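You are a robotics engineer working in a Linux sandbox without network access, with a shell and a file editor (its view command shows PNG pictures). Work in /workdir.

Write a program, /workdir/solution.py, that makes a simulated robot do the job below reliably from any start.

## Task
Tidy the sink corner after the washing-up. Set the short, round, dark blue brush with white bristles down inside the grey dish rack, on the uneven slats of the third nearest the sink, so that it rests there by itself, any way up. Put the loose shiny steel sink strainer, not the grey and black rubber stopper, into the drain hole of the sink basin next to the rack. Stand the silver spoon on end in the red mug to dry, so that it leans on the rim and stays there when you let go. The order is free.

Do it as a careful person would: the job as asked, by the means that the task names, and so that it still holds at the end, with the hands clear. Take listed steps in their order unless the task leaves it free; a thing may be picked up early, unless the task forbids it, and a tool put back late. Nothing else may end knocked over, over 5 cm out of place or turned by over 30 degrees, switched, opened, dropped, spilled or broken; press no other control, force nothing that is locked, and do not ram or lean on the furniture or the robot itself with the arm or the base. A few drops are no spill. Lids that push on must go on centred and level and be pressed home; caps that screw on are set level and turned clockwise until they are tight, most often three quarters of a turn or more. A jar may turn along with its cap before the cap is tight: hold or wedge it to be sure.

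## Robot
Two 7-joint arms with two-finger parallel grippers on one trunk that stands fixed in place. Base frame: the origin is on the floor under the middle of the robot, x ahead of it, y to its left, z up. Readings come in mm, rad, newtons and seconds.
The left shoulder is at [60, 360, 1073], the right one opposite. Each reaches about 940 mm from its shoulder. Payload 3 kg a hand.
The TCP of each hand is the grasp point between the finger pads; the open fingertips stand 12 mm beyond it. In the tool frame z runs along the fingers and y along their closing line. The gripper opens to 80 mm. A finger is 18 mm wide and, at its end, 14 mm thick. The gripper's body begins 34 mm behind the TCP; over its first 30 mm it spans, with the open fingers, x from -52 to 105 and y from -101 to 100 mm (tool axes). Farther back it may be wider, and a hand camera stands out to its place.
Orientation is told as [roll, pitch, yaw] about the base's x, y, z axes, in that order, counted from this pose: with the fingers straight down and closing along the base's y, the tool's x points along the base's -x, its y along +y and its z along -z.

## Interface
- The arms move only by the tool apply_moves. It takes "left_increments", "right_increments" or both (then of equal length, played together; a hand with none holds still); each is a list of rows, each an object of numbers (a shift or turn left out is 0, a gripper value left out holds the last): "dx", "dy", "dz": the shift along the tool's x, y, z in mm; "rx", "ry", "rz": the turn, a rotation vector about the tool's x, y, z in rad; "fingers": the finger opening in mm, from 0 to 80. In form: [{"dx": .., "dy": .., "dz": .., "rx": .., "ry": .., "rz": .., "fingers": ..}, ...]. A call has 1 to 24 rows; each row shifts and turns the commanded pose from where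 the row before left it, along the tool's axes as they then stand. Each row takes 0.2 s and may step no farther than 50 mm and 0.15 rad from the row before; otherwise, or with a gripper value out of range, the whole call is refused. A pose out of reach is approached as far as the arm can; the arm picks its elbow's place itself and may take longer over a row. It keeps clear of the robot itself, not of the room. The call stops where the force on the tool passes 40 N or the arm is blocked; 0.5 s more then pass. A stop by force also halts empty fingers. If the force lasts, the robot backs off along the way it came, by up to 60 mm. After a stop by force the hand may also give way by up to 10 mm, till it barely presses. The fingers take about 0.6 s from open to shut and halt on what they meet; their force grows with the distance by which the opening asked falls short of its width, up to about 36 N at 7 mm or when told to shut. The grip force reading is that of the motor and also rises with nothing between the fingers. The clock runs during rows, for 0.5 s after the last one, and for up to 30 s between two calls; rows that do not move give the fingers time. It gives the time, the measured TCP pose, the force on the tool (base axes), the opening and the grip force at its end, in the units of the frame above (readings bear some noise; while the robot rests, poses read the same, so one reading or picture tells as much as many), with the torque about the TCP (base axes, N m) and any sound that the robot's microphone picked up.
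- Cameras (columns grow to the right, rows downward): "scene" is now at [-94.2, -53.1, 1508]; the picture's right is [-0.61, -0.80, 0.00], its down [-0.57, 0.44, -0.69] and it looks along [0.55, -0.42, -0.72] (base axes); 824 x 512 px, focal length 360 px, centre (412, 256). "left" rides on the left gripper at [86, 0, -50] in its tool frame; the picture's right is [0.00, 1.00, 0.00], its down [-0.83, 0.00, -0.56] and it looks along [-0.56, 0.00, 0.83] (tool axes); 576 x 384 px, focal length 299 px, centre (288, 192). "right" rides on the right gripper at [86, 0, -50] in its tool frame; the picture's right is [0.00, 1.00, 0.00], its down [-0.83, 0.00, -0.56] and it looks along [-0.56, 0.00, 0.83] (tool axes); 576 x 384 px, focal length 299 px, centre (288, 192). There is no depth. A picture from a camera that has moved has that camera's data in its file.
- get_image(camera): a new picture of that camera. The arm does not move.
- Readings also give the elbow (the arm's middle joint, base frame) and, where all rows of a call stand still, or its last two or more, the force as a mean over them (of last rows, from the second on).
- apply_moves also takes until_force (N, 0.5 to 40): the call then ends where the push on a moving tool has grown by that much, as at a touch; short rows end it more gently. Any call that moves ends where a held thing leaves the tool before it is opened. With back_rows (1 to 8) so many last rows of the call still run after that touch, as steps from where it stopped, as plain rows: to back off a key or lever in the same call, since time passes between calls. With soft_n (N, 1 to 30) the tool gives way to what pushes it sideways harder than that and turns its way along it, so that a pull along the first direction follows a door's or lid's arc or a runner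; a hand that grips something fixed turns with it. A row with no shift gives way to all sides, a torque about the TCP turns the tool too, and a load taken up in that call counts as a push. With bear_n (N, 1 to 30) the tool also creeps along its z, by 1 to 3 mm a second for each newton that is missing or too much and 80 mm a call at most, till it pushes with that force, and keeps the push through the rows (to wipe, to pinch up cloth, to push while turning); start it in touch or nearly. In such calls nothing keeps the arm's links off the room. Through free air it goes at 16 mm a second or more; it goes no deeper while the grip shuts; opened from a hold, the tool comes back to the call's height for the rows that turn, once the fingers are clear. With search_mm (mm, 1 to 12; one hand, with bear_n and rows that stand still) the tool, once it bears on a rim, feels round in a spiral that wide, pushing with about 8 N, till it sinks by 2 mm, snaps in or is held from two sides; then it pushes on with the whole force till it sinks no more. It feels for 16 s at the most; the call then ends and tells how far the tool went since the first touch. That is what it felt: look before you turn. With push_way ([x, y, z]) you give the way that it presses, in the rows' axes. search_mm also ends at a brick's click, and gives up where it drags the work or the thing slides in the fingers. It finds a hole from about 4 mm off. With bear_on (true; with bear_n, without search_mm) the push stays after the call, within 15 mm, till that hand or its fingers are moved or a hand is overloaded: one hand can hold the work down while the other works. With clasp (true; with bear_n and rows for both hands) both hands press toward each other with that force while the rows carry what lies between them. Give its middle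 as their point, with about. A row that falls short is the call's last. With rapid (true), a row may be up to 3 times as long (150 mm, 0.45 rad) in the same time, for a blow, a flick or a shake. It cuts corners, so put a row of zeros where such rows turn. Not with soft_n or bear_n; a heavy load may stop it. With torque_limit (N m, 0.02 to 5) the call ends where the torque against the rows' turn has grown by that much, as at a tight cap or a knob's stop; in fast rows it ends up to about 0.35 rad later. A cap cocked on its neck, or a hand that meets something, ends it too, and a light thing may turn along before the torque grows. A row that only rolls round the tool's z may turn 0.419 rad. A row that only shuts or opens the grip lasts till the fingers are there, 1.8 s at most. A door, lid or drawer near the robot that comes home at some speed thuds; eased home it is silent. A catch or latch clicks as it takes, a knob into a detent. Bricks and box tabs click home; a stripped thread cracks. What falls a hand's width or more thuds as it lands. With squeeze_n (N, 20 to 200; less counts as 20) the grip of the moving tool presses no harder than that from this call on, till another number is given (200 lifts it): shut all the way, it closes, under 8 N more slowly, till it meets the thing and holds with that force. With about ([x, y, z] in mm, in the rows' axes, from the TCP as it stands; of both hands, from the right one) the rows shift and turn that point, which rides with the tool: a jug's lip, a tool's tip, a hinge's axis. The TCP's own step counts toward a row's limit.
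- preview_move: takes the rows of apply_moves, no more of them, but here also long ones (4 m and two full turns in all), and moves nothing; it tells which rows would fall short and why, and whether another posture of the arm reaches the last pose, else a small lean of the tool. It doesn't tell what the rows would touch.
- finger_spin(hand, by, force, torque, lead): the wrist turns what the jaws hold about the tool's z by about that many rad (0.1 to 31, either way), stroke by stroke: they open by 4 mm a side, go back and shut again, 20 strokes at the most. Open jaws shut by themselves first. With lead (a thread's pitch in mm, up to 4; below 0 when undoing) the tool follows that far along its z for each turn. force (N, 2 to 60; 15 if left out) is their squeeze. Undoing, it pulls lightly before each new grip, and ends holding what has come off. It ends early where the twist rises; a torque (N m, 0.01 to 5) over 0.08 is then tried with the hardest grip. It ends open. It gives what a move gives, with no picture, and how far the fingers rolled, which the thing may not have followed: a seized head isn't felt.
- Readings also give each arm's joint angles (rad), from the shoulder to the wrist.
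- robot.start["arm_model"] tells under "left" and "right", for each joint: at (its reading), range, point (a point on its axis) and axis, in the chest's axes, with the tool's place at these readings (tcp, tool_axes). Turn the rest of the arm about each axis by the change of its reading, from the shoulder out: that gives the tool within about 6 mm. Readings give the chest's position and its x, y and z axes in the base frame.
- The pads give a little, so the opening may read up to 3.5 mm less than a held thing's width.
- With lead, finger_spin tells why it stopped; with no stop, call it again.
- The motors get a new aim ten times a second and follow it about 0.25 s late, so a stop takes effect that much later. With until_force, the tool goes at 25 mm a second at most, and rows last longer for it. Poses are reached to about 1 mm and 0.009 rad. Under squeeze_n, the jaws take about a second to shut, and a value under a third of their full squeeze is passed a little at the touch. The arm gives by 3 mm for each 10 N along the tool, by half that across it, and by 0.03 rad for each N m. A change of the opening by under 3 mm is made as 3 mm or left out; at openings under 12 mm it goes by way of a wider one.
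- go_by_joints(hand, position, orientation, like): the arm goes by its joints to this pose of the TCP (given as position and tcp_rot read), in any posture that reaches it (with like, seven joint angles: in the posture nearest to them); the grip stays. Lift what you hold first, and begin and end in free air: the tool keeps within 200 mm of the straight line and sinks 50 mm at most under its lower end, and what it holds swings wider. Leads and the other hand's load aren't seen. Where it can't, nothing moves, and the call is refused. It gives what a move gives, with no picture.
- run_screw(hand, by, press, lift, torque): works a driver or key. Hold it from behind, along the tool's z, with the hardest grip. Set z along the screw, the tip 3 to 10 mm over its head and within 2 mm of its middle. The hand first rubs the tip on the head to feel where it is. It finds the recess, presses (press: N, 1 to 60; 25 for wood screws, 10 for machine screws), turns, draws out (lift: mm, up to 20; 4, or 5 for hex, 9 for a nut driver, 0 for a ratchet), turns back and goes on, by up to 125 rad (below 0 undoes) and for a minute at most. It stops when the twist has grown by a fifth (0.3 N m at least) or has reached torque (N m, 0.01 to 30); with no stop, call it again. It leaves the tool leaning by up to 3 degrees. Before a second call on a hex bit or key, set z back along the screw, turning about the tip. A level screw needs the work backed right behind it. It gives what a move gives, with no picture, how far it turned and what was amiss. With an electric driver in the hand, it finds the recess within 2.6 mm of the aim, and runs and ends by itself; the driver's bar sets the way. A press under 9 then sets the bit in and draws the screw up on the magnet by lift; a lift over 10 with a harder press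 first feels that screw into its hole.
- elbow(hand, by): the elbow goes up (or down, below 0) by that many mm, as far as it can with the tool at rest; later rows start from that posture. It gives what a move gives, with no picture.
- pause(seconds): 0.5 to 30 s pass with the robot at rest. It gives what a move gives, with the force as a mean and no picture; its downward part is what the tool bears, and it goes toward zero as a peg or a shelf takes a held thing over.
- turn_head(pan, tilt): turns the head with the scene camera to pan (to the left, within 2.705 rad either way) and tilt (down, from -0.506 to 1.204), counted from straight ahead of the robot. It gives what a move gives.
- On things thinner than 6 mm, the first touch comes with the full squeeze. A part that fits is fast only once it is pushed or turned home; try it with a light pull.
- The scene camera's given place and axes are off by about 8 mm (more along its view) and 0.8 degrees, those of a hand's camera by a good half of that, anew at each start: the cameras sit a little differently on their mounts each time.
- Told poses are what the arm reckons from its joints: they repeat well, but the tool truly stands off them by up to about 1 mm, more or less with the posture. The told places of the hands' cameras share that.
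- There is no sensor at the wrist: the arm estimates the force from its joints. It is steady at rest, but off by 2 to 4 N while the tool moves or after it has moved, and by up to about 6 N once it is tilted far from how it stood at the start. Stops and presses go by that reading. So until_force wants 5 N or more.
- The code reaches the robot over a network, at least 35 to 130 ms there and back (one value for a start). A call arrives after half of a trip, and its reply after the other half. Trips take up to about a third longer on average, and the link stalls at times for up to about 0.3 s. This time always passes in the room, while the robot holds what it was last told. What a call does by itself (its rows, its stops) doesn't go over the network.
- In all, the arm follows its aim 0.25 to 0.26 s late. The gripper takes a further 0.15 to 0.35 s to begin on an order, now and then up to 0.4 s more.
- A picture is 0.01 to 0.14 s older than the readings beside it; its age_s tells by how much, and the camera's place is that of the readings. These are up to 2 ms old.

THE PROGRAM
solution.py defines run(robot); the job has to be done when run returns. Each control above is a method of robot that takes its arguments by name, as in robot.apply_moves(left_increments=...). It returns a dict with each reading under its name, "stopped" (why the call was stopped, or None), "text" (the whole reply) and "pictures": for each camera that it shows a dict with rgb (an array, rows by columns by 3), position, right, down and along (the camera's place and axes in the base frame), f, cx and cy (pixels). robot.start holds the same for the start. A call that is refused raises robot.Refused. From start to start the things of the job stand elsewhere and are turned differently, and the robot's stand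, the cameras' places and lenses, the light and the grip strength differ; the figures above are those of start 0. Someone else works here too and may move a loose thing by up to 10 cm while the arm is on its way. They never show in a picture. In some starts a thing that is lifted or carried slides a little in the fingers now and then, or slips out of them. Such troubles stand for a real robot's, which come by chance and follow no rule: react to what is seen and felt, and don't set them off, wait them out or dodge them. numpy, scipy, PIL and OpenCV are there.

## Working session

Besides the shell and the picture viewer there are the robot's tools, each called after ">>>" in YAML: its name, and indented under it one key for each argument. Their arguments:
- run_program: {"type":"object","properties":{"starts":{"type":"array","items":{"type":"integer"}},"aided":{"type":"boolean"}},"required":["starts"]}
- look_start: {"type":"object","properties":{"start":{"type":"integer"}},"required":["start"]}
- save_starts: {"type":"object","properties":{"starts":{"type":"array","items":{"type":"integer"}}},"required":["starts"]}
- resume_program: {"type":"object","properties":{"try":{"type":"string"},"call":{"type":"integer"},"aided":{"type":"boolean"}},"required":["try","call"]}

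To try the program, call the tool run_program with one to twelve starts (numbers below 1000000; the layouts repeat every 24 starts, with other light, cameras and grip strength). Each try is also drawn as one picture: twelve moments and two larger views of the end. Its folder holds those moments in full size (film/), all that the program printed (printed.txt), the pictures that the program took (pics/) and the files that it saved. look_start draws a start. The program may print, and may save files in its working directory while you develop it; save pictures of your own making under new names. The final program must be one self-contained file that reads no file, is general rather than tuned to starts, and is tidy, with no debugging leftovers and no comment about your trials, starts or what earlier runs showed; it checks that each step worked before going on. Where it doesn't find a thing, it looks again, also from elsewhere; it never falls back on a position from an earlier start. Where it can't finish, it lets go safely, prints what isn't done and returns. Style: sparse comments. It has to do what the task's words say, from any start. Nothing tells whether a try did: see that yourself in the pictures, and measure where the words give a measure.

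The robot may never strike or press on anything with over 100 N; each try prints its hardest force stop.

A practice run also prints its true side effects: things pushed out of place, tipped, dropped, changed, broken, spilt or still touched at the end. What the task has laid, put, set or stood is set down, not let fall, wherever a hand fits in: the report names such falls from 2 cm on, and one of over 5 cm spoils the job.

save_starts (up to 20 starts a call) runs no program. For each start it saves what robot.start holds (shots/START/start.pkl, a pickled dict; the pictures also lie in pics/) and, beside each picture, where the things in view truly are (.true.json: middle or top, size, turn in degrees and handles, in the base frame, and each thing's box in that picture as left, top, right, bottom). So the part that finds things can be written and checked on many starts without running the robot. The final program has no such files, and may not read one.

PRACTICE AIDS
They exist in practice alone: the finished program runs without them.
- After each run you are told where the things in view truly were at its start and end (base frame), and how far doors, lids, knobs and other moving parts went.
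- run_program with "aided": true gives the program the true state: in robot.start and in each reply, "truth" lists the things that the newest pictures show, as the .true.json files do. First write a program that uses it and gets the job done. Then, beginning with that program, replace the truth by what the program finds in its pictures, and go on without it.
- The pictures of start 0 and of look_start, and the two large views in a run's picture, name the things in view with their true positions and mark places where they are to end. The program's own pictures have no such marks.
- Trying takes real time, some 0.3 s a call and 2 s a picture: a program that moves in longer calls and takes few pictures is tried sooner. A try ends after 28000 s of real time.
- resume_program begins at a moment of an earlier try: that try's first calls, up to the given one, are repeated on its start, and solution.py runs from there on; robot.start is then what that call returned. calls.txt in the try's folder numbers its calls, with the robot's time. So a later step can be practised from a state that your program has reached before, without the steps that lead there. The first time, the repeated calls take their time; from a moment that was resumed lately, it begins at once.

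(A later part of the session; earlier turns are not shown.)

```bash
cd /workdir && cat src/b_vision.py src/things.py
```

```text
# ---------------------------------------------------------------- pictures

Pose = namedtuple("Pose", "at rot")
Fit = namedtuple("Fit", "at rot score")


def blur(image, sigma):
    return cv2.GaussianBlur(image, (0, 0), sigma)


def sample(image, uv):
    uv = (uv - 0.5).astype(np.float32)
    return cv2.remap(image, uv, None, cv2.INTER_LINEAR, borderValue=0)


class Picture:
    """A picture with its camera, and the edges and tints that models are matched to."""

    def __init__(self, data, mount=np.zeros(6), fingers=()):
        self.data, self.fingers = data, fingers
        self.told = Rotation.from_matrix(np.array([data["right"], data["down"], data["along"]]).T).as_matrix()
        self.centre = np.array([data["cx"], data["cy"]], np.float32)
        self.f = float(data["f"])
        self.fields = {}
        self.mount(mount)

    def mount(self, offset):
        """Correct the camera's place by a shift (mm) and a turn (mrad) in its own axes."""
        self.eye = self.data["position"] + self.told @ offset[:3]
        self.axes = self.told @ Rotation.from_rotvec(offset[3:6] / 1000).as_matrix()

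    def project(self, points):
        local = (points - self.eye) @ self.axes
        return self.centre + self.f * local[..., :2] / np.maximum(local[..., 2:], 1)

    def shows(self, points, border=8):
        return (np.abs(self.project(points) - self.centre) < self.centre - border).all(-1)

    def on_level(self, uv, z):
        rays = np.c_[(uv - self.centre) / self.f, np.ones(len(uv))] @ self.axes.T
        return self.eye + rays * (z - self.eye[2]) / rays[:, 2:]

    def free(self):
        """1 where the robot's own fingers are not in the way."""
        mask = np.ones(np.shape(self.data["rgb"])[:2], np.float32)
        for corners in self.fingers:
            cv2.fillConvexPoly(mask, cv2.convexHull(np.int32(self.project(corners))), 0)
        return mask[..., None]

    def logs(self):
        rgb = np.asarray(self.data["rgb"], np.float32)
        return np.log(blur(rgb, 0.7) + 0.12 * rgb.mean())

    def edges(self):
        """Each pixel's edge as the cosine and sine of twice its direction, times its clearness."""
        gx, gy = (cv2.Scharr(self.logs, -1, *order) / 32 for order in ((1, 0), (0, 1)))
        double = np.dstack([(gx * gx - gy * gy).mean(2), (2 * gx * gy).mean(2)])
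        power = np.linalg.norm(double, axis=2)
        size = np.sqrt(power)
        clear = size / (cv2.dilate(size, np.ones((3, 3))) + max(1.5 * np.median(size), 0.012))
        return double * (clear ** 2 / (power + 1e-9))[..., None] * self.free

    def tints(self):
        """How blue, how red and how light each pixel is."""
        r, g, b = np.moveaxis(self.logs, 2, 0)
        light = self.logs.mean(2)
        blue = b - np.maximum(r, g)
        red = r - np.maximum(g, b)
        return np.dstack([np.clip((blue - np.median(blue) - 0.2) / 0.2, 0, 1),
                          np.clip((red - 0.45) / 0.35, 0, 1),
                          np.tanh((light - cv2.blur(light, (81, 81))) / 0.5)]) * self.free

    def field(self, reach):
        """Edges and tints, spread so that they are felt from about reach pixels away."""
        level = int(np.clip(np.round(2 * np.log2(reach / 0.6)), 0, 9))
        if level not in self.fields:
            sigma = 0.6 * 2 ** (level / 2)
            edges = blur(self.edges, sigma) - 0.9 * blur(self.edges, 2 * sigma + 3)
            edges *= np.float32(np.hypot(1.2, sigma) * 1.7)
            size = np.linalg.norm(edges, axis=2, keepdims=True) + 1e-6
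            self.fields[level] = edges * np.tanh(size) / size, blur(self.tints, sigma / 2)
        return self.fields[level]


def finger_corners(p, rot, width):
    """Corners of the convex pieces that cover the two fingers."""
    tip, bend, root = (10, 0.5, 16.5, 12.5), (11, 0.5, 21, -13), (15, 12, 42, -42)
    pieces = [np.array([(sx * x, width / 2 + y - 1, z) for x, *ys, z in piece for sx in (1, -1) for y in ys])
              for piece in ((tip, bend), (bend, root))]
    return [p + (piece * [1, side, 1]) @ rot.T for piece in pieces for side in (1, -1)]


def mount_offset(pictures, middle):
    """A hand camera's offset on its mount, from the speckles of the counter seen from several sides."""
    scale, half, patch, slack = 0.8, 190, 20, 26
    steps = np.arange(-half, half, scale)
    grid = np.dstack([*np.meshgrid(middle[0] + steps, middle[1] + steps, indexing="ij"),
                      np.full((len(steps),) * 2, COUNTER_Z)])
    maps = []
    for picture in pictures:
        grey = sample(picture.logs.mean(2), picture.project(grid))
        maps.append((np.clip(blur(grey, 1) - blur(grey, 5), -0.08, 0.08), picture.shows(grid, 30)))
    pairs = []
    spots = list(itertools.product(range(patch + slack, len(steps) - patch - slack, 22), repeat=2))
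    for a, b in itertools.combinations(range(len(pictures)), 2):
        found = []
        for i, j in spots:
            if not (maps[a][1][i, j] and maps[b][1][i, j]):
                continue
            window, piece = (maps[k][0][i - n:i + n + 1, j - n:j + n + 1] for k, n in ((b, patch + slack), (a, patch)))
            match = cv2.matchTemplate(window, piece, cv2.TM_CCOEFF_NORMED)
            u, v = np.unravel_index(match.argmax(), match.shape)
            rivals = match.copy()
            rivals[max(u - 4, 0):u + 5, max(v - 4, 0):v + 5] = 0
            if match[u, v] > max(0.5, rivals.max() / 0.7) and 0 < min(u, v) and max(u, v) < 2 * slack:
                fine = [(lo - hi) / (2 * (lo - 2 * mid + hi))
                        for lo, mid, hi in (match[u - 1:u + 2, v], match[u, v - 1:v + 2])]
                shift = np.array([u - slack + fine[0], v - slack + fine[1], 0]) * scale
                found.append((pictures[a].project(grid[i, j]), pictures[b].project(grid[i, j] + shift)))
        if len(found) > 3:
            pairs.append((pictures[a], pictures[b], np.array(found)))
    if len(pairs) < 3:
        return None

    play = np.array([[4.5, 4.5, 8, 8, 8, 8]] + [[0.5, 0.5, 0.5, 1.5, 1.5, 1.5]] * len(pictures))

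    def misses(x, soft):
        offsets = x.reshape(-1, 6) * play
        for picture, own in zip(pictures, offsets[1:]):
            picture.mount(offsets[0] + own)
        apart = np.concatenate([b.project(a.on_level(uv[:, 0], COUNTER_Z)) - uv[:, 1] for a, b, uv in pairs]).ravel()
        return np.r_[x, np.sign(apart) * np.sqrt(np.log1p((apart / soft) ** 2))]

    rough = least_squares(misses, np.zeros(play.size), args=(3,))
    fine = least_squares(misses, rough.x, args=(0.4,))
    doubt = np.sqrt(np.diag(np.linalg.inv(fine.jac.T @ fine.jac)))[:3] * play[0, :3]
    return fine.x[:6] * play[0] if doubt.max() < 2 and np.median(np.abs(fine.fun)) < 0.5 else None


# ---------------------------------------------------------------- shapes

BLUE, RED, LIGHT = np.eye(3)
Look = namedtuple("Look", "points tangents weights spots tints")


def trace(points, step, weight=1.0):
    """Points along a line of corners, with their directions and weights."""
    points = np.array(points, float)
    run = np.r_[0, np.cumsum(np.linalg.norm(np.diff(points, axis=0), axis=1))]
    n = max(round(run[-1] / step), 1)
    at = (np.arange(n) + 0.5) * run[-1] / n
    ahead, middle, behind = (np.stack([np.interp(at + d, run, c) for c in points.T], 1) for d in (1, 0, -1))
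    return middle, unit(ahead - behind), np.full(n, weight)


def ring(radius, z):
    return heading(np.linspace(0, 360, 73)) * radius + UP * z


def frame(x0, x1, y0, y1, z, rounding):
    corners = [(x1 - rounding, y1 - rounding), (x0 + rounding, y1 - rounding),
               (x0 + rounding, y0 + rounding), (x1 - rounding, y0 + rounding)]
    line = np.vstack([[x, y, z] + rounding * heading(90 * k + np.linspace(0, 90, 7))
                      for k, (x, y) in enumerate(corners)])
    return np.vstack([line, line[0]])


class Outline:
    """A shape whose edges are the same from every side."""

    def __init__(self, traces, spots=(), tints=()):
        points, tangents, weights = map(np.concatenate, zip(*traces))
        self.look = Look(points, tangents, weights / weights.sum(),
                         np.reshape(spots, (-1, 3)), np.reshape(tints, (-1, 3)) / max(len(spots), 1))

    def seen(self, eye, at, rot, alike):
        yield np.arange(len(at)), rot, self.look


class Turned:
    """A shape turned about z; its profile lists radius, height, crease and the tint up to the next point."""

    def __init__(self, profile, step, colour):
        self.rh = np.array([p[:2] for p in profile], float)
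        self.creases = [p[2] for p in profile]
        self.tints = [p[3] if len(p) > 3 else None for p in profile]
        self.step, self.colour = step, colour
        self.solid = np.zeros((800, 320), np.uint8)
        cv2.fillPoly(self.solid, [np.int32(self.rh * 4 + [0, 400])], 1)

    def visible(self, points, normals, eye):
        path = (points + 0.6 * normals)[:, None] + unit(eye - points)[:, None] * np.geomspace(1, 130, 70)[:, None]
        cells = np.stack([np.hypot(path[..., 0], path[..., 1]), path[..., 2]], -1) * 4 + [0, 400]
        return ~sample(self.solid, cells).any(1)

    @functools.cache
    def look(self, polar, distance):
        """The creases, outlines and tinted spots that show from an eye in the x-z plane."""
        eye = heading(0, polar) * distance
        runs = np.diff(self.rh, axis=0)
        outward = unit(runs[:, ::-1] * [1, -1])
        edges, spots = [], []
        for k, (r, h) in enumerate(self.rh[1:-1], 1):
            points, tangents, _ = trace(ring(r, h), self.step)
            before, after = (unit(flat(points)) * nr + UP * nh for nr, nh in outward[k - 1:k + 1])
            outline = dot(before, eye - points) * dot(after, eye - points) < 0
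            edges.append((points, tangents, np.maximum(self.creases[k], outline), unit(before + after)))
        for k, (nr, nh) in enumerate(outward):
            (r0, h0), (r1, h1) = self.rh[k:k + 2]
            graze = (nr * r0 + nh * (h0 - eye[2])) / (nr * eye[0] + 1e-9)
            for side in (1, -1) if abs(graze) < 1 and nr > 0 else ():
                out = np.array([graze, side * np.sqrt(1 - graze ** 2), 0])
                length = np.linalg.norm(runs[k])
                points, tangents, weights = trace([out * r0 + UP * h0, out * r1 + UP * h1], self.step)
                edges.append((points, tangents, weights * length / len(points) / self.step,
                              np.tile(out * nr + UP * nh, (len(points), 1))))
            if self.tints[k] is not None:
                for r, h in trace(self.rh[k:k + 2], 2 * self.step)[0]:
                    points = trace(ring(r, h), 2 * self.step)[0]
                    normals = unit(flat(points)) * nr + UP * nh
                    facing = dot(normals, unit(eye - points))
                    shown = (facing > 0.15) & self.visible(points, normals, eye)
                    tints = np.outer(facing[shown], self.tints[k]) * min(np.linalg.norm(runs[k]), 9)
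                    spots.append((points[shown], tints))
        points, tangents, weights, normals = map(np.concatenate, zip(*edges))
        weights = weights * np.linalg.norm(np.cross(tangents, unit(eye - points)), axis=1)
        shown = self.visible(points, normals, eye) & (weights > 0)
        places, tints = map(np.concatenate, zip(*spots))
        return Look(points[shown], tangents[shown], weights[shown] / weights[shown].sum(),
                    places, tints * self.colour / (np.abs(tints).sum() + 20))

    def seen(self, eye, at, rot, alike):
        axis, toward = rot[:, :, 2], eye - at
        near = across(toward + 1e-3, axis)
        facing = np.stack([near, np.cross(axis, near), axis], -1)
        coarse = 3 if alike else 10
        keys = np.round(angle(toward, axis) / coarse) * coarse * 100
        keys += np.round(4 * np.log(np.linalg.norm(toward, axis=1)))
        for key in keys[:1] if alike else np.unique(keys):
            group = np.arange(len(at)) if alike else np.flatnonzero(keys == key)
            yield group, facing[group], self.look(key // 100, np.exp(key % 100 / 4))


def match(shape, pictures, at, rot, reach, thin=1, alike=False):
    """How well each pose of a shape agrees with the pictures, to within reach mm."""
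    score, in_view = np.zeros((2, len(at)))
    for picture in pictures:
        shown = np.flatnonzero(picture.shows(at, -100))
        if not len(shown):
            continue
        depth = np.median((at[shown] - picture.eye) @ picture.axes[:, 2])
        edges, tints = picture.field(reach * picture.f / max(depth, 50))
        for part in np.array_split(shown, len(shown) // 20000 + 1):
            for group, facing, look in shape.seen(picture.eye, at[part], rot[part], alike):
                group = part[group]
                turned = (picture.axes.T @ facing).astype(np.float32).swapaxes(0, 1)
                origin = ((at[group] - picture.eye) @ picture.axes).astype(np.float32).T[:, :, None]

                def pixels(points):
                    x, y, z = turned @ points.T.astype(np.float32) + origin
                    z = np.maximum(z, 1)
                    return x / z, y / z, np.stack([x / z, y / z], -1) * picture.f + picture.centre

                x, y, uv = pixels(look.points[::thin])
                tx, ty, tz = turned @ look.tangents[::thin].T.astype(np.float32)
                du, dv = tx - x * tz, ty - y * tz
                edge = sample(edges, uv)
                agree = (edge[..., 0] * (dv * dv - du * du) - edge[..., 1] * 2 * du * dv) / (du * du + dv * dv + 1e-6)
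                total = agree @ look.weights[::thin]
                if len(look.spots):
                    tint = sample(tints, pixels(look.spots[::thin])[2])
                    total += np.einsum("nmk,mk->n", tint, look.tints[::thin])
                score[group] += total * thin
                in_view[group] += sample(picture.free, uv) @ look.weights[::thin] * thin
    return score / np.maximum(in_view, 0.35 if len(pictures) == 1 else 1.4)


def displaced(pose, x):
    """Poses shifted along and turned about a pose's own axes, in mm and degrees."""
    return pose.at + x[:, :3] @ pose.rot.T, pose.rot @ Rotation.from_rotvec(x[:, 3:], degrees=True).as_matrix()


def refine(shape, pictures, pose, play, reaches):
    """Climb from a pose to the best fit within about that play."""
    mean, root = np.zeros(6), np.eye(6)
    for reach in np.repeat(reaches, 4):
        x = mean + rng.normal(size=(110, 6)) @ root.T
        x[0] = mean
        score = match(shape, pictures, *displaced(pose, x * play), reach, alike=True) - 0.002 * (x ** 2).sum(1)
        best = x[np.argsort(-score)[:12]]
        root = np.linalg.cholesky(0.4 * root @ root.T + 0.05 * (best - mean).T @ (best - mean))
        mean = best.mean(0)
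    at, rot = displaced(pose, mean[None] * play)
    return Fit(at[0], rot[0], match(shape, pictures, at, rot, reaches[-1], alike=True)[0])


def shortlist(shape, pictures, at, rot, count, reach=4):
    """The best of many poses, no two alike."""
    keep = np.argsort(-match(shape, pictures, at, rot, reach * 1.3, thin=5))[:max(len(at) // 25, 1500)]
    at, rot = at[keep], rot[keep]
    score = match(shape, pictures, at, rot, reach)
    found = []
    while len(found) < count and np.isfinite(score.max()):
        i = score.argmax()
        found.append(Pose(at[i], rot[i]))
        apart = np.linalg.norm(at - at[i], axis=1) / reach
        score[apart < 10] *= 0.85
        score[(apart < 3) & (np.abs(rot - rot[i]).max((1, 2)) < 0.5)] = -np.inf
    return found


def search(shape, pictures, at, rot, play, reach=3.5, finest=0.5, count=5):
    """The best fits that many poses lead to, the best one first."""
    reaches = np.geomspace(reach, finest, 4)
    fits = [refine(shape, pictures, pose, play, reaches) for pose in shortlist(shape, pictures, at, rot, count, reach)]
    return sorted(fits, key=lambda fit: -fit.score)


def spread_out(middle, half, step):
    xs, ys = (np.arange(-h, h + 1, step) for h in np.broadcast_to(half, 2))
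    return middle + np.array([(x, y, 0) for x in xs for y in ys], float)


def each_with_each(places, rots):
    return np.repeat(places, len(rots), 0), np.tile(rots, (len(places), 1, 1))


# ---------------------------------------------------------------- the kitchen and its things

KITCHEN_SHAPE = Outline(
    [trace([(343, -600, 105), (343, 885, 105), (343, 885, 0), (-294, 875, 0), (-294, -600, 0)], 20, 0.7),
     trace([(343, 700, 0), (343, 885, 0)], 20),
     trace(frame(-242, 290, -620, 250, 2, 30)[7:21], 20), trace(frame(-200, 190, -180, 195, 0, 60), 20),
     trace(ring(60, -152), 12), trace(ring(43, -155), 12)],
    [(343, y, 75) for y in range(-180, 860, 60)] + [(243, -189, z) for z in range(60, 300, 20)],
    [-0.3 * LIGHT] * 30)
DRAIN_SHAPE = Outline(
    [trace(ring(r, z), 5) for r, z in ((63.5, 14.5), (57.5, 14.5), (43, 10.5), (24, -16.5), (4, -17.5))])
RACK_GAPS = -154.4 + 28.15 * np.arange(12)
RACK_SHAPE = Outline(
    [trace(frame(-152, 162, -177, 177, 0, 20), 8), trace(frame(-161, 171, -187, 199, 48, 24), 8, 1.5)]
    + [trace([(-148, y + side, 0), (158, y + side, 0)], 26, 0.15) for y in RACK_GAPS for side in (-4, 4)],
    [(x, y + side, 0) for x in range(-140, 160, 48) for y in RACK_GAPS for side in (0, 14)],
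    [-0.1 * LIGHT, 0.1 * LIGHT] * 84)
BRUSH_SHAPE = Turned(
    [(0, -55, 0, BLUE), (10, -53.5, 0, BLUE), (16.5, -50, 0, BLUE), (19, -44.5, 0), (19, -41.5, 0.5, BLUE),
     (27, -41, 0, BLUE), (29.3, -38, 0, BLUE), (29.3, -32, 0.7, -LIGHT), (24, -17, 0, -LIGHT),
     (22.5, -10, 0, -LIGHT), (23, -4, 0.7, LIGHT), (27, -2.5, 0, LIGHT), (29.5, 3, 0, LIGHT),
     (29.5, 10, 0, LIGHT), (27, 15, 0.7), (22, 16.5, 0), (0, 17, 0)], 3.5, 0.6)
STRAINER_SHAPE = Turned(
    [(0, -28.5, 0), (3, -28.5, 0), (3, -7, 0, -LIGHT), (14, -6.3, 0, -LIGHT), (21, -3.5, 0, -LIGHT),
     (24, -1, 0.8), (23, 0.5, 0), (33, 3.5, 0), (36.8, 6.5, 0), (37.6, 10, 0), (38, 19.5, 0), (39.2, 20.7, 1),
     (37, 21.2, 0.6), (36.4, 8.8, 0.8), (24, 2, 0), (2.5, 1, 0), (2.5, 19.3, 0), (6.5, 20.5, 0),
     (7.9, 23.5, 2.5), (6, 26.5, 0), (0, 28, 0)], 3.5, 0.1)
STOPPER_SHAPE = Turned(
    [(0, -19, 0), (38, -19, 0), (38, -9, 0), (42, -7.5, 0.5), (42, -3, 1, LIGHT), (33, 6, 1, -LIGHT),
     (29, 12, 0, -LIGHT), (22, 15, 0.5), (20, 17.5, 0.3, -LIGHT), (13, 16, 1), (13, 7, 0), (0, 7, 0)], 4, 0.5)
MUG_SHAPE = Turned(
    [(0, -47, 0), (33, -47, 0.5, RED), (37.5, -41, 0, RED), (39, -20, 0, RED), (39.3, 46, 0), (39, 47.5, 1),
     (36, 47.5, 0.6, -RED), (33.5, -40, 0.4), (0, -40, 0)], 5, 0.7)
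HANDLE_SHAPE = Outline(
    [trace([(42, y, 33), (60, y, 36), (73, y, 22)], 5) for y in (-7, 7)],
    [(48, 0, 31), (60, 0, 31), (70, 0, 20), (70, 0, 5), (62, 0, -10), (48, 0, -22)], [RED] * 6)
SPOON_SIDE = np.array(
    [(-95, 0, -6.5), (-92, 5.3, -7), (-80, 6, -7.5), (-70, 5.7, -7.3), (-50, 5.1, -4.5), (-25, 3.8, 0.2),
     (0, 2.6, 4.9), (15, 2.2, 7.6), (26, 2.7, 7.2), (33, 4.1, 6), (38, 10.6, 5.2), (46, 16.4, 4.2),
     (56, 19.4, 4), (65, 19.5, 4), (76, 17.5, 4.3), (86, 12.5, 5.2), (92, 6.8, 5.6), (94, 0, 5.5)])
SPOON_SHAPE, DEEP_SPOON_SHAPE = (
    Outline([trace(part * [1, side, 1], 4, weight)
             for side in (1, -1) for part, weight in ((SPOON_SIDE[:9], 1), (SPOON_SIDE[8:], bowl))])
    for bowl in (3.5, 0.7))

KNOB = np.array([0.0, 0.0, 23.5])
SEATED_Z = 735.0
LEANING_Z = 755.0


@dataclass(eq=False)
class Thing:
    """A loose thing, in its own axes."""
    name: str
    shape: object
    sure: float             # the score from which a fit counts
    play: tuple             # how far a fit may stray from a resting pose, in mm and degrees
    rests: list             # the height of its middle, its tilt and the step in yaw, for each way it can rest
    drums: list             # its bulk as an obstacle
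    balls: list = ()        # its bulk as a load
    opening: float = 0
    widths: tuple = ()      # the grip's readings: gone below the first, well held between the other two
    squeeze: float = 40
    loose: tuple = ()       # how far it tends to slide and pivot between the fingers
    tip: tuple = ()         # the point that has to hit its mark
    slack: float = 0        # by how much that point may be off

    def solids(self, pose):
        return [(pose.at + pose.rot @ middle, pose.rot @ axis, *size) for middle, axis, *size in self.drums]

    def bulk(self, pose):
        balls = np.array(self.balls, float)
        return np.c_[pose.at + balls[:, :3] @ pose.rot.T, balls[:, 3]]

    def resting(self, places):
        poses = [each_with_each(places + UP * height, turn(UP, np.arange(0, 360, step)) @ turn([0, 1, 0], tilt))
                 for height, tilt, step in self.rests]
        return map(np.concatenate, zip(*poses))


BRUSH = Thing("brush", BRUSH_SHAPE, 0.55, (5, 5, 5, 10, 10, 0), [(29, 90, 20), (55, 0, 360), (48, 180, 360)],
              [((0, 0, -5), UP, 31, 50)], [(0, 0, z, 32) for z in (-28, 0, 22)], 74, (20, 20, 68))
STRAINER = Thing("strainer", STRAINER_SHAPE, 0.28, (5, 5, 5, 10, 10, 0), [(22, 44, 24), (27, 162, 24)],
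                 [((0, 0, 8), UP, 40, 15), ((0, 0, 0), UP, 8, 28)], [(0, 0, 8, 41), (0, 0, -22, 8)],
                 24, (1, 9, 19), loose=(4, 1, 4, 1.5, 16, 0), tip=(0, 0, -28), slack=5)
SPOON = Thing("spoon", SPOON_SHAPE, 0.27, (5, 5, 0.7, 8, 1.5, 4), [(9, 0, 6), (8, 184, 6)],
              [((0, 0, 0), (1, 0, 0), 10, 95), ((64, 0, 0), UP, 30, 8)],
              [(x, 0, 0, r) for x, r in ((-88, 10), (-60, 8), (0, 10), (30, 12), (55, 21), (75, 21))],
              24, (0.8, 4.5, 14), 20, loose=(4, 1, 3, 12, 8, 1.5), tip=(94.5, 0, 3), slack=9)
MUG = Thing("mug", MUG_SHAPE, 0.36, (5, 5, 1, 0, 0, 0), [(47.5, 0, 360)],
            [((0, 0, 0), UP, 40, 48), ((56, 0, 5), (0, 1, 0), 30, 8)])
STOPPER = Thing("stopper", STOPPER_SHAPE, 0.42, (5, 5, 3, 3, 3, 0), [(16, 0, 360)], [((0, 0, 0), UP, 45, 19)])


def in_drain(drain):
    """The strainer's poses from seated to leaning in the drain."""
    places = np.vstack([spread_out(drain + UP * z, 12, 4) for z in np.arange(SEATED_Z, LEANING_Z + 6, 5)])
    axes = [heading(np.arange(0, 360, 1000 / max(tilt, 1)), tilt) for tilt in (0.1, 11, 22, 33, 44)]
    return each_with_each(places, aim(UP, np.vstack(axes)))


def standing(up, toward, spin):
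    """The spoon's axes with its handle along up and its hollow turned by spin from toward."""
    face = apply(turn(up, spin), across(toward, up))
    return np.stack([-up, np.cross(up, face), face], -1)


def in_mug(mug):
    """The spoon's poses when it leans on the mug's rim."""
    yaw, spin, lean, out = np.array(list(itertools.product(
        range(0, 360, 6), range(0, 360, 90), (14, 19, 24, 29, 34, 38), (30, 34, 38, 42)))).T
    up = heading(yaw, lean)
    rim = mug.at + 47.5 * UP + heading(yaw) * out[:, None]
    return rim + up * (93 - 88 / up[:, 2:]), standing(up, -heading(yaw), spin)
```

```bash
cd /workdir && cat src/c_job.py
```

```text
# ---------------------------------------------------------------- grasps and set-downs

def chain(p, rot, first, second, lengths):
    """Poses that back away from p, by two lengths along first and two more along second."""
    a, b, c, d = lengths
    steps = [0 * first, a * first, b * first, b * first + c * second, b * first + (c + d) * second]
    return np.stack([p + step for step in steps], 1), np.repeat(rot[:, None], 5, 1)


ESCAPE = [(-1, 1), (-1, 1), (-0.5, 1)]


def brush_grasp(body, arm, brush):
    """Across the waist, from whatever side is free."""
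    axis = brush.rot[:, 2]
    top = across(UP + [1e-3, 0, 0], axis)

    def build(x):
        roll, lean, flip, skew, lift = x.T[:5]
        back = apply(turn(axis, roll), top)
        closing = np.cross(axis, back)
        along = -apply(turn(closing, lean), back)
        rot = turn(back, skew) @ square(along, closing * np.sign(flip)[:, None])
        short = np.maximum(29 + 19 * np.abs(np.sin(np.radians(lean))) - 34 * np.cos(np.radians(lean)), -1.5)
        p = brush.at - 11 * axis + back * np.minimum(short, 6)[:, None]
        first = across(-rot[:, :, 2] + UP * lift[:, None], rot[:, :, 1])
        slant = angle(along, -UP) if abs(axis[2]) > 0.7 else lean
        cost = (slant / 18) ** 2 + (skew / 6) ** 2 + (np.clip(short, 0, 6) / 3) ** 2
        return *chain(p, rot, first, unit(first + x[:, 5:]), (15, 45, 25, 25)), cost

    span, lean = (180, 75) if abs(axis[2]) > 0.7 else (55, 50)
    bounds = [(-span, span), (-lean, lean), (-1, 1), (-12, 12), (0, 1), *ESCAPE]
    return body.choose(arm, bounds, build, BRUSH.opening, ignore=[BRUSH], touch=9, effort=10)


def brush_set_down(body, arm, held):
    """On its side in the middle of the third of the rack nearest the sink."""
    level = aim(held.rot[:, 2], [0, -1, 0])

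    def build(x):
        yaw, roll, dx, dy = x.T
        rot = turn(UP, yaw) @ turn([0, 1, 0], roll) @ level
        middle = body.room.rack + np.stack([dx, dy - 98, 0 * dx + SLATS_Z + 29.5], 1)
        cost = (np.sin(np.radians(yaw)) / 0.35) ** 2 + (dx / 60) ** 2 + (dy / 10) ** 2
        cost += (angle(rot[:, :, 2], -UP) / 20) ** 2
        return *chain(middle - apply(rot, held.at), rot, UP, UP, (30, 55, 25, 25)), cost

    bounds = [(-180, 180), (-180, 180), (-80, 60), (-15, 15)]
    return body.choose(arm, bounds, build, BRUSH.opening, touch=5, effort=9)


def strainer_grasp(body, arm, strainer):
    """By the knob, as nearly along the strainer's axis as the room allows."""
    axis = strainer.rot[:, 2]

    def build(x):
        off, about, lift = x.T[:3]
        closing = apply(turn(axis, about), strainer.rot[:, 0])
        back = apply(turn(closing, off), axis)
        sin, cos = np.sin(np.radians(off))[:, None], np.cos(np.radians(off))[:, None]
        short = np.maximum(39.2 * np.abs(sin) - 2.8 * cos - 32, -4)
        p = strainer.at + strainer.rot @ KNOB + back * short + np.cross(back, closing) * 2 * sin
        first = unit(back + axis * lift[:, None])
        cost = (np.maximum(np.abs(off) - 45, 0) / 5) ** 2 + np.abs(off) / 10
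        return *chain(p, square(-back, closing), first, unit(first + x[:, 3:]), (10, 32, 28, 28)), cost

    bounds = [(-76, 76), (-180, 180), (0, 0.6), *ESCAPE]
    return body.choose(arm, bounds, build, STRAINER.opening, ignore=[STRAINER], touch=12, effort=14, margin=10)


def strainer_set_down(body, arm, held, seat):
    """Upright and down to its seat, or else leaning in the drain so that it can be taken anew."""
    level = aim(held.rot[:, 2], UP)
    hinge = unit(np.cross(-level[:, 2], UP) + [1e-9, 0, 0])
    off = angle(-level[:, 2], UP)

    def build(x):
        yaw, tilt = x.T[:2]
        rot = turn(UP, yaw) @ turn(hinge, tilt) @ level
        p = body.room.drain + UP * (SEATED_Z if seat else LEANING_Z) - apply(rot, held.at)
        cost = np.zeros(len(x)) if seat else ((tilt - 20) / 6) ** 2
        return *chain(p, rot, UP, unit(UP + x[:, 2:] @ np.eye(2, 3)), (20, 50, 35, 35)), cost

    bounds = [(-180, 180), (0, 0 if seat else off), (-0.6, 0.6), (-0.6, 0.6)]
    return body.choose(arm, bounds, build, STRAINER.opening, touch=30, effort=9, margin=8)


def spoon_grasp(body, arm, spoon, flip):
    """By the edges of the handle, the fingers pointing toward the bowl."""
    ahead = unit(flat(spoon.rot[:, 0]))
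    floor = body.room.support(spoon.at)

    def build(x):
        place, tilt, roll = x.T
        side = apply(turn(ahead, roll), np.cross(UP, ahead))
        along = apply(turn(side, -tilt), np.cross(side, ahead))
        rot = square(along, side * flip)
        low = np.abs(rot[:, 2]) @ [9, SPOON.opening / 2 + 10, 12]
        p = flat(spoon.at + ahead * place[:, None] - 8 * along) + UP * (floor + low + 1)[:, None]
        cost = ((place + 32) / 6) ** 2 + ((tilt - 32) / 9) ** 2 + (roll / 4) ** 2
        cost += 8 * (rot[:, :, 0] @ ahead < 0)  # the camera should see the bowl
        return *chain(p, rot, UP, UP, (15, 50, 30, 30)), cost

    bounds = [(-42, -18), (0, 42), (-15, 15)]
    return body.choose(arm, bounds, build, SPOON.opening, ignore=[SPOON], touch=9, effort=7, margin=8)


def spoon_set_down(body, arm, held, mug):
    """Bowl down at one side of the mug's floor, the handle just short of the rim across from it."""
    def build(x):
        yaw, spin, lean = x.T
        out, up = heading(yaw), heading(yaw, lean)
        rot = standing(up, -out, spin) @ held.rot.T
        tip = flat(mug.at) - 14 * out + UP * (MUG_FLOOR_Z + 1)
        p = tip - apply(rot, held.at + held.rot @ SPOON.tip)
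        cost = ((lean - 22) / 5) ** 2 + (np.sin(np.radians(spin)) / 0.6) ** 2 + (spin / 130) ** 2
        cost += (np.maximum(70 - body.room.over_top(p), 0) / 30) ** 2
        return *chain(p, rot, unit(UP + 0.16 * out), UP, (25, 70, 35, 30)), cost

    return body.choose(arm, [(-180, 180), (-180, 180), (10, 22)], build, SPOON.opening, effort=8)
```

```bash
cd /workdir && cat src/d_job.py
```

```text
# ---------------------------------------------------------------- looking

class Eyes:
    """Takes pictures from good places."""

    def __init__(self, body):
        self.body = body
        self.head = np.array(body.state["pictures"]["scene"]["position"])
        self.mounts = {}

    def picture(self, camera):
        body, arm = self.body, self.body.arms.get(camera)
        data = body.call("get_image", camera=camera)["pictures"][camera]
        fingers = finger_corners(*body.pose(arm), body.width(arm)) if arm else ()
        return Picture(data, self.mounts.get(camera, np.zeros(6)), fingers)

    def glance(self, target):
        x, y, z = target - self.head
        self.body.call("turn_head", pan=float(np.arctan2(y, x)), tilt=float(min(np.arctan2(-z, np.hypot(x, y)), 1.2)))
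        return self.picture("scene")

    def view(self, arm, target, distance, way=UP, taken=()):
        """A hand camera's picture of the target, from about that way but apart from those taken."""
        room = self.body.room

        def build(x):
            yaw, tilt, roll, far = x.T
            back = heading(yaw, tilt)
            rot = turn(back, roll) @ aim(CAMERA_ALONG, -back)
            sight = target + back[:, None] * (far[:, None] * np.linspace(0.3, 1, 6))[..., None]
            cost = (angle(back, way) / 22) ** 2 + ((far - distance) / 25) ** 2
            cost += (np.maximum(25 - room.gap(sight, ignore=[SPOON, STRAINER]).min(1), 0) / 6) ** 2
            for picture in taken:
                cost += (np.maximum(40 - angle(back, -picture.axes[:, 2]), 0) / 7) ** 2
            return (sight[:, -1] - rot @ CAMERA_AT)[:, None], rot[:, None], cost

        bounds = [(-180, 180), (0, 65), (-180, 180), (0.8 * distance, 1.5 * distance)]
        plan = self.body.choose(arm, bounds, build, 80, margin=30, stay=1.2)
        if plan is None:
            raise OutOfSight(f"the {arm.side} hand finds no place to look from")
        self.body.travel(arm, plan.q)
        return self.picture(arm.side)

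    def views(self, arm, target, distance, way=UP, taken=()):
        first = self.view(arm, target, distance, way, taken)
        return [first, self.view(arm, target, distance, way, [first])]

    def calibrate(self, arm):
        """Find how the arm's camera sits on its mount; gives the pictures of the counter that it took."""
        middle = self.body.room.drain + [-160, 480, COUNTER_Z]
        pictures, offset = [], None
        for y, distance in ((-80, 300), (10, 210), (90, 300), (-40, 230), (50, 260)):
            pictures.append(self.view(arm, middle + [-10, y, 0], distance, UP, pictures[-3:]))
            offset = mount_offset(pictures, middle) if len(pictures) > 2 else None
            if offset is not None:
                break
        self.mounts[arm.side] = np.zeros(6) if offset is None else offset
        for picture in pictures:
            picture.mount(self.mounts[arm.side])
        return pictures


# ---------------------------------------------------------------- the job

STATIONS = np.array([(225, 0, MAT_Z), (-170, 370, COUNTER_Z), (-170, 620, COUNTER_Z), (0, 0, BASIN_Z),
                     (105, 400, SLATS_Z), (-230, 100, DECK_Z), (50, 770, COUNTER_Z)])
NO_TURN = np.eye(3)[None]
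Load = namedtuple("Load", "thing grasp held")


class Job:
    def __init__(self, robot):
        self.body = Body(robot)
        self.eyes = Eyes(self.body)
        self.room = None
        self.arm = None
        self.load = None
        self.places = {}
        self.checked = {}
        self.spoon_tried = False

    # ------------------------------------------------------------ getting ready

    def clear_view(self):
        """Draw both hands back and out to the sides."""
        rows = {}
        for arm, side in zip(self.body.arms.values(), (-1, 1)):
            p, rot = self.body.pose(arm)
            back, out = np.array([300, p[1], 1250]), np.array([280, 600 * side, 1220])
            rows[f"{arm.side}_increments"] = [dict(zip(("dx", "dy", "dz"), (rot.T @ leg / n).tolist()))
                                              for leg, n in ((back - p, 9), (out - back, 15)) for _ in range(n)]
        self.body.call("apply_moves", **rows)

    def find_kitchen(self):
        pictures = [self.eyes.picture("scene")]
        poses = each_with_each(spread_out(np.array([600, -350, COUNTER_Z]), (300, 600), 10), NO_TURN)
        for y in (-100, 400, -600):
            pictures.append(self.eyes.glance(np.array([600, y, COUNTER_Z])))
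            fit = search(KITCHEN_SHAPE, pictures, *poses, (20, 20, 15, 1, 1, 1), 12, 3)[0]
            if fit.score > 0.5:
                self.room = self.body.room = Room(fit.at)
                return
        raise Trouble("the sink was not found")

    def find_fixture(self, name, shape, middle, distance):
        pictures = []
        for half in (51, 99, 150):
            pictures += self.eyes.views(self.arm, middle, distance)
            poses = each_with_each(spread_out(middle, half, 3), NO_TURN)
            fit = max(search(shape, pictures, *poses, (2, 2, 1, 0, 0, 1), 2, count=8),
                      key=lambda fit: fit.score - np.linalg.norm(fit.at - middle) / 1000)
            if fit.score > 0.28:
                return flat(fit.at)
        raise Trouble(f"the {name} was not found")

    def survey(self):
        self.clear_view()
        self.find_kitchen()
        room = self.room
        counter = room.drain + [-100, 450, COUNTER_Z]
        self.spot(MUG, [self.eyes.glance(counter)], counter, (200, 420))
        self.use(self.body.arms["right"])
        room.drain = self.find_fixture("drain", DRAIN_SHAPE, room.drain + UP * DRAIN_Z, 240)
        room.rack = self.find_fixture("rack", RACK_SHAPE, Room(room.drain).rack + UP * SLATS_Z, 370)
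        ledge = room.drain + [220, 40, MAT_Z]
        pictures = self.eyes.views(self.arm, ledge, 340)
        for thing in (STOPPER, BRUSH, STRAINER):
            self.spot(thing, pictures, ledge, (110, 220))

    def park(self):
        """Move the working arm out of the other's way and the head's view."""
        if self.arm is None:
            return
        side = [1, 1 if self.arm.side == "left" else -1, 1]

        def build(x):
            cost = ((x[:, :3] - [280, 600, 1200]) ** 2).sum(1) / 100 ** 2 + (x[:, 3] / 60) ** 2
            return (x[:, :3] * side)[:, None], (turn(UP, x[:, 3]) @ TOOL_DOWN)[:, None], cost

        sights = [(self.eyes.head, self.room.drain + station) for station in STATIONS[:4]]
        bounds = [(150, 420), (450, 800), (1120, 1320), (-90, 90)]
        plan = self.body.choose(self.arm, bounds, build, 80, margin=50, sights=sights)
        if plan is None:
            raise Trouble(f"no place to park the {self.arm.side} arm")
        self.body.travel(self.arm, plan.q)
        self.arm = None

    def use(self, arm):
        if arm is not self.arm:
            self.park()
            self.arm = arm
        if arm.side not in self.eyes.mounts:
            pictures = self.eyes.calibrate(arm)
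            if SPOON not in self.places:
                self.spot(SPOON, pictures, self.room.drain + [-170, 540, COUNTER_Z], (120, 300))

    def look_at(self, target, distance, way=UP, taken=()):
        """Two pictures from the nearer hand."""
        self.use(min(self.body.arms.values(),
                     key=lambda arm: np.linalg.norm(flat(target - arm.shoulder)) - 300 * (arm is self.arm)))
        if self.body.width(self.arm) < 70:
            self.body.grip(self.arm, 80)
        return self.eyes.views(self.arm, target, distance, way, taken)

    # ------------------------------------------------------------ finding things

    def note(self, thing, pose):
        self.places[thing] = pose
        self.room.things[thing] = thing.solids(pose)

    def seek(self, thing, pictures, middle, half):
        """The best fit of a thing at rest round the middle."""
        room = self.room
        places = spread_out(middle, half, 6)
        places[:, 2] = room.support(places)
        free = (room.over_top(places) > 0) & (room.gap(places + 25 * UP, ignore=[thing]) > 3)
        free &= np.linalg.norm(flat(places) - room.drain, axis=1) > 70
        if thing is STRAINER and STOPPER in self.places:
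            free &= np.linalg.norm(flat(places - self.places[STOPPER].at), axis=1) > 50
        fits = [Fit(middle, np.eye(3), 0)]
        if free.any():
            fits += search(thing.shape, pictures, *thing.resting(places[free]), thing.play)
        if thing is STRAINER and np.linalg.norm(flat(middle) - room.drain) < 150:
            fits += search(thing.shape, pictures, *in_drain(room.drain), np.multiply(thing.play, 0.6), 2)
        if thing is SPOON and self.spoon_tried:
            mug = self.seek(MUG, pictures, self.places[MUG].at, 114)
            if mug.score > MUG.sure:
                fits += search(DEEP_SPOON_SHAPE, pictures, *in_mug(mug), (3, 3, 3, 20, 5, 5), 2.5, 0.7, 8)
        fit = max(fits, key=lambda fit: fit.score)
        if thing is MUG:
            poses = each_with_each(fit.at[None], turn(UP, np.arange(0, 360, 6)))
            fit = fit._replace(rot=poses[1][match(HANDLE_SHAPE, pictures, *poses, 3).argmax()])
        return fit

    def spot(self, thing, pictures, middle, half):
        """Note where the thing seems to be in pictures from afar."""
        fit = self.seek(thing, pictures, middle, half)
        if fit.score > 0.8 * thing.sure:
            self.note(thing, fit)

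    def inspect(self, thing, guess):
        """Measure the thing from close by; tells whether it is round about the guess."""
        doubted = []
        for _ in range(4):
            way = unit(UP + guess.rot[:, 2] * (thing is STRAINER and guess.rot[2, 2] > 0))
            pictures = self.look_at(guess.at, 190 if thing in (BRUSH, STRAINER) else 230, way, doubted)
            fit = self.seek(thing, pictures, guess.at, 114)
            if fit.score > thing.sure and np.linalg.norm(fit.at - guess.at) < 60:
                self.note(thing, fit)
                return True
            if fit.score > thing.sure:
                guess = fit
            elif doubted:
                break
            else:
                doubted = pictures
        return False

    def find(self, thing):
        """Look where the thing was last, then all over the corner."""
        last = self.places.get(thing)
        with contextlib.suppress(OutOfSight):
            if last and self.inspect(thing, last):
                return self.places[thing]
        stations = self.room.drain + STATIONS
        start = last.at if last else stations[1 if thing in (SPOON, MUG) else 0]
        for station in sorted(stations, key=lambda station: np.linalg.norm(flat(station - start))):
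            with contextlib.suppress(OutOfSight):
                guess = self.seek(thing, self.look_at(station, 320), station, 198)
                if guess.score > 0.75 * thing.sure and self.inspect(thing, guess):
                    return self.places[thing]
        raise NotFound(f"the {thing.name} was not found")

    def confirm(self, thing):
        """Make sure that the thing still lies where it was measured."""
        pose, picture = self.places[thing], self.eyes.picture(self.arm.side)
        fit = refine(thing.shape, [picture], pose, np.multiply(thing.play, 0.3), (1.5, 0.8))
        before = self.checked.get(thing)
        disproved = before is not None and np.linalg.norm(before - pose.at) < 4
        if not disproved and (fit.score < 0.8 * thing.sure or np.linalg.norm(fit.at - pose.at) > 6):
            self.checked[thing] = pose.at
            raise Trouble(f"the {thing.name} is not where it was")

    # ------------------------------------------------------------ holding things

    def hold(self, thing, grasp, held):
        self.load = Load(thing, grasp, held)
        self.arm.load = thing.bulk(held)

    def let_go(self):
        """Open the fingers and note where the load has gone."""
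        thing, _, held = self.load
        p, rot = self.body.pose(self.arm)
        self.load, self.arm.load = None, np.zeros((0, 4))
        self.note(thing, Pose(p + rot @ held.at, rot @ held.rot))
        self.body.grip(self.arm, thing.opening)

    def check_grip(self):
        if not self.load or self.body.width(self.arm) > self.load.thing.widths[0]:
            return
        thing = self.load.thing
        self.let_go()
        below = flat(self.places[thing].at)
        self.note(thing, Pose(below + UP * (self.room.support(below) + thing.rests[0][0]), self.places[thing].rot))
        raise Trouble(f"the {thing.name} has slipped out of the fingers")

    def check_load(self):
        """See how the load sits between the fingers; tells whether that has changed."""
        self.check_grip()
        thing, grasp, held = self.load
        if not thing.loose:
            return False
        (p, rot), pictures = self.body.pose(self.arm), [self.eyes.picture(self.arm.side)]
        known = Pose(p + rot @ held.at, rot @ held.rot)
        pinch, turned = displaced(Pose(p, known.rot), rng.normal(size=(12000, 6)) * thing.loose)
        guesses = [known] + shortlist(thing.shape, pictures, pinch + turned @ (held.at @ held.rot), turned, 6, 0.8)
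        play = np.maximum(np.divide(thing.loose, 5), 0.7)

        def strayed(fit):
            return np.linalg.norm(fit.at - known.at + (fit.rot - known.rot) @ thing.tip)

        fit = max((refine(thing.shape, pictures, guess, play, (1, 0.6, 0.4)) for guess in guesses),
                  key=lambda fit: fit.score - strayed(fit) / 400)
        if strayed(fit) > thing.slack:
            self.hold(thing, grasp, Pose(rot.T @ (fit.at - p), rot.T @ fit.rot))
        return strayed(fit) > thing.slack

    def pick(self, thing, grasp):
        if grasp is None:
            raise Trouble(f"no way to take hold of the {thing.name}")
        body, arm = self.body, grasp.arm
        self.use(arm)
        body.grip(arm, thing.opening)
        with body.close_in(grasp, 3 if thing is SPOON else None):
            self.confirm(thing)
            body.move(arm, grasp.poses[3:1:-1], 15)
            self.confirm(thing)
            p, rot = grasp.poses[0]
            body.move(arm, [grasp.poses[1], (p - 5 * UP * (thing is SPOON), rot)], 4, touch=6)
            if np.linalg.norm(body.pose(arm)[0] - p) > 7:
                raise Trouble(f"the hand met something on its way to the {thing.name}")
            if thing is SPOON:
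                body.shift(arm, UP)
            if not thing.widths[1] < body.grip(arm, 0, squeeze_n=thing.squeeze) < thing.widths[2]:
                body.grip(arm, thing.opening)
                raise Trouble(f"the fingers missed the {thing.name}")
            (p, rot), pose = body.pose(arm), self.places[thing]
            closing = np.array([0, 1, 0]) * np.copysign(1, rot[:, 1] @ pose.rot[:, 1])
            self.hold(thing, grasp, Pose((pose.at - p) @ rot * [1, 0, 1], square(rot.T @ pose.rot[:, 2], closing)))
            del self.room.things[thing]
            body.shift(arm, 12 * UP, step=10)
        self.check_load()

    def lower(self, plan, beyond=10):
        """Down a plan's chain till the load rests; gives how far short of the plan that was."""
        body = self.body
        (p, rot), (above, _) = plan.poses[:2]
        body.move(plan.arm, [plan.poses[1], (p + beyond * unit(p - above), rot)], 4, touch=6)
        self.check_grip()
        return (body.pose(plan.arm)[0] - p)[2]

    def put(self, planner, settle, target_moved=lambda: False):
        """Carry the load to its place, planning anew while it or its target shifts."""
        thing = self.load.thing
        for replans in range(3, -1, -1):
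            if self.body.width(self.arm) < thing.widths[1]:
                self.put_back()
                raise Trouble(f"the {thing.name} has twisted between the fingers")
            plan = planner(self.body, self.arm, self.load.held)
            if plan is None:
                self.put_back()
                raise Trouble(f"no way to set the {thing.name} down")
            with self.body.close_in(plan):
                if any([self.check_load() and replans, target_moved()]):
                    continue
                self.body.move(self.arm, plan.poses[3:1:-1], 15)
                if any([self.check_load() and replans, target_moved()]):
                    continue
                return settle(plan)
        raise Trouble(f"the place for the {thing.name} keeps shifting")

    def put_back(self):
        grasp = self.load.grasp
        with self.body.close_in(grasp):
            self.body.move(self.arm, grasp.poses[3:1:-1], 15)
            self.lower(grasp)
            self.let_go()

    # ------------------------------------------------------------ the three steps; each tells whether it is done

    def brush(self):
        if not self.load:
            pose = self.find(BRUSH)
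            x, y, z = pose.at - self.room.rack
            if abs(x) < 128 and -168 < y < -35 and z < SLATS_Z + 60:
                return True
            self.pick(BRUSH, brush_grasp(self.body, self.arm, pose))

        def settle(plan):
            if self.lower(plan) > 30:
                raise Trouble("the brush met something above the slats")
            self.let_go()

        self.put(brush_set_down, settle)
        return False

    def strainer(self):
        if not self.load:
            pose = self.find(STRAINER)
            if pose.at[2] < SEATED_Z + 6 and angle(pose.rot[:, 2], UP) < 9:
                return True
            self.pick(STRAINER, strainer_grasp(self.body, self.arm, pose))
        seat = angle(self.load.held.rot[:, 2], -UP) < 25

        def settle(plan):
            short = self.lower(plan)
            if short > 35:
                raise Trouble("the strainer met something above the drain")
            if seat and short > 12:
                self.feel_for_hole(plan)
            self.let_go()

        self.put(functools.partial(strainer_set_down, seat=seat), settle)
        return False

    def feel_for_hole(self, plan):
        """Dab the strainer's pin round about till it sinks into the hole of the drain."""
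        body, arm = self.body, self.arm
        (p, rot), seat = body.pose(arm), plan.poses[0][0][2]
        for aside in np.vstack([3 * heading(np.arange(0, 360, 60)), 5.5 * heading(np.arange(15, 360, 30))]):
            body.move(arm, [(body.pose(arm)[0] + 6 * UP, rot), (p + aside + 5 * UP, rot)], 6)
            body.move(arm, [(flat(p + aside) + UP * (seat - 5), rot)], 2, touch=5)
            if body.pose(arm)[0][2] < seat + 10:
                return

    def spoon(self):
        if not self.load:
            if self.spoon_tried:
                self.room.things[SPOON] = [(self.places[MUG].at + 80 * UP, UP, 95, 48)]
            spoon = self.find(SPOON)
            if spoon.at[2] > MUG_FLOOR_Z + 60:
                return True
            mug = self.find(MUG)
            self.park()
            self.aim_head_at_mug()
            self.pick(SPOON, self.best_spoon_grasp(spoon, mug))

        def settle(plan):
            self.spoon_tried = True
            if self.lower(plan, 3) > 20:
                raise Trouble("the spoon met something above the floor of the mug")
            self.let_go()
            self.body.shift(self.arm, -45 * self.body.pose(self.arm)[1][:, 2], step=15)
            self.body.shift(self.arm, 70 * UP)

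        self.put(lambda *known: spoon_set_down(*known, self.places[MUG]), settle, self.mug_moved)
        return False

    def best_spoon_grasp(self, spoon, mug):
        options = [(np.inf, None)]
        for arm, flip in itertools.product(self.body.arms.values(), (1, -1)):
            grasp = spoon_grasp(self.body, arm, spoon, flip)
            if grasp:
                p, rot = grasp.poses[0]
                down = spoon_set_down(self.body, arm, Pose(rot.T @ (spoon.at - p), rot.T @ spoon.rot), mug)
                options.append((grasp.cost + (down.cost if down else 200), grasp))
        return min(options, key=lambda option: option[0])[1]

    def mug_seen_by_head(self, picture):
        places = spread_out(self.places[MUG].at - UP * MUG.rests[0][0], 132, 6)
        return search(MUG.shape, [picture], *MUG.resting(places), MUG.play, 5, 1.5, 3)[0]

    def aim_head_at_mug(self):
        """Turn the head to the mug and line its camera up with the hand's measure."""
        mug = self.places[MUG]
        self.eyes.mounts.pop("scene", None)
        picture = self.eyes.glance(mug.at)
        error = mug.at - self.mug_seen_by_head(picture).at
        if np.linalg.norm(error) > 40:
            raise Trouble("the mug is not where it was")
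        self.eyes.mounts["scene"] = np.r_[error @ picture.told, 0, 0, 0]

    def mug_moved(self):
        mug, fit = self.places[MUG], self.mug_seen_by_head(self.eyes.picture("scene"))
        moved = fit.score > 1.3 * MUG.sure and np.linalg.norm(flat(fit.at - mug.at)) > 8
        if moved:
            self.note(MUG, Pose(flat(fit.at) + UP * mug.at[2], mug.rot))
        return moved

    def attempt(self, step):
        """Repeat a step till it is seen to be done."""
        patience = 10
        while patience > 0:
            try:
                self.check_grip()
                if step():
                    return True
                patience -= 1
            except Trouble as trouble:
                print(f"{step.__name__}: {trouble}")
                patience -= 5 if isinstance(trouble, NotFound) else 1
        if self.load:
            with contextlib.suppress(Trouble):
                self.put_back()
        return False


def run(robot):
    job = Job(robot)
    left = {job.brush: "the brush is not in the rack", job.strainer: "the strainer is not in the drain",
            job.spoon: "the spoon is not in the mug"}
    try:
        job.survey()
        for step in list(left):
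            if not job.load and job.attempt(step):
                del left[step]
        job.park()
    except Trouble as trouble:
        print(trouble)
    print("Not done: " + "; ".join(left.values()) + "." if left else "Done.")
```

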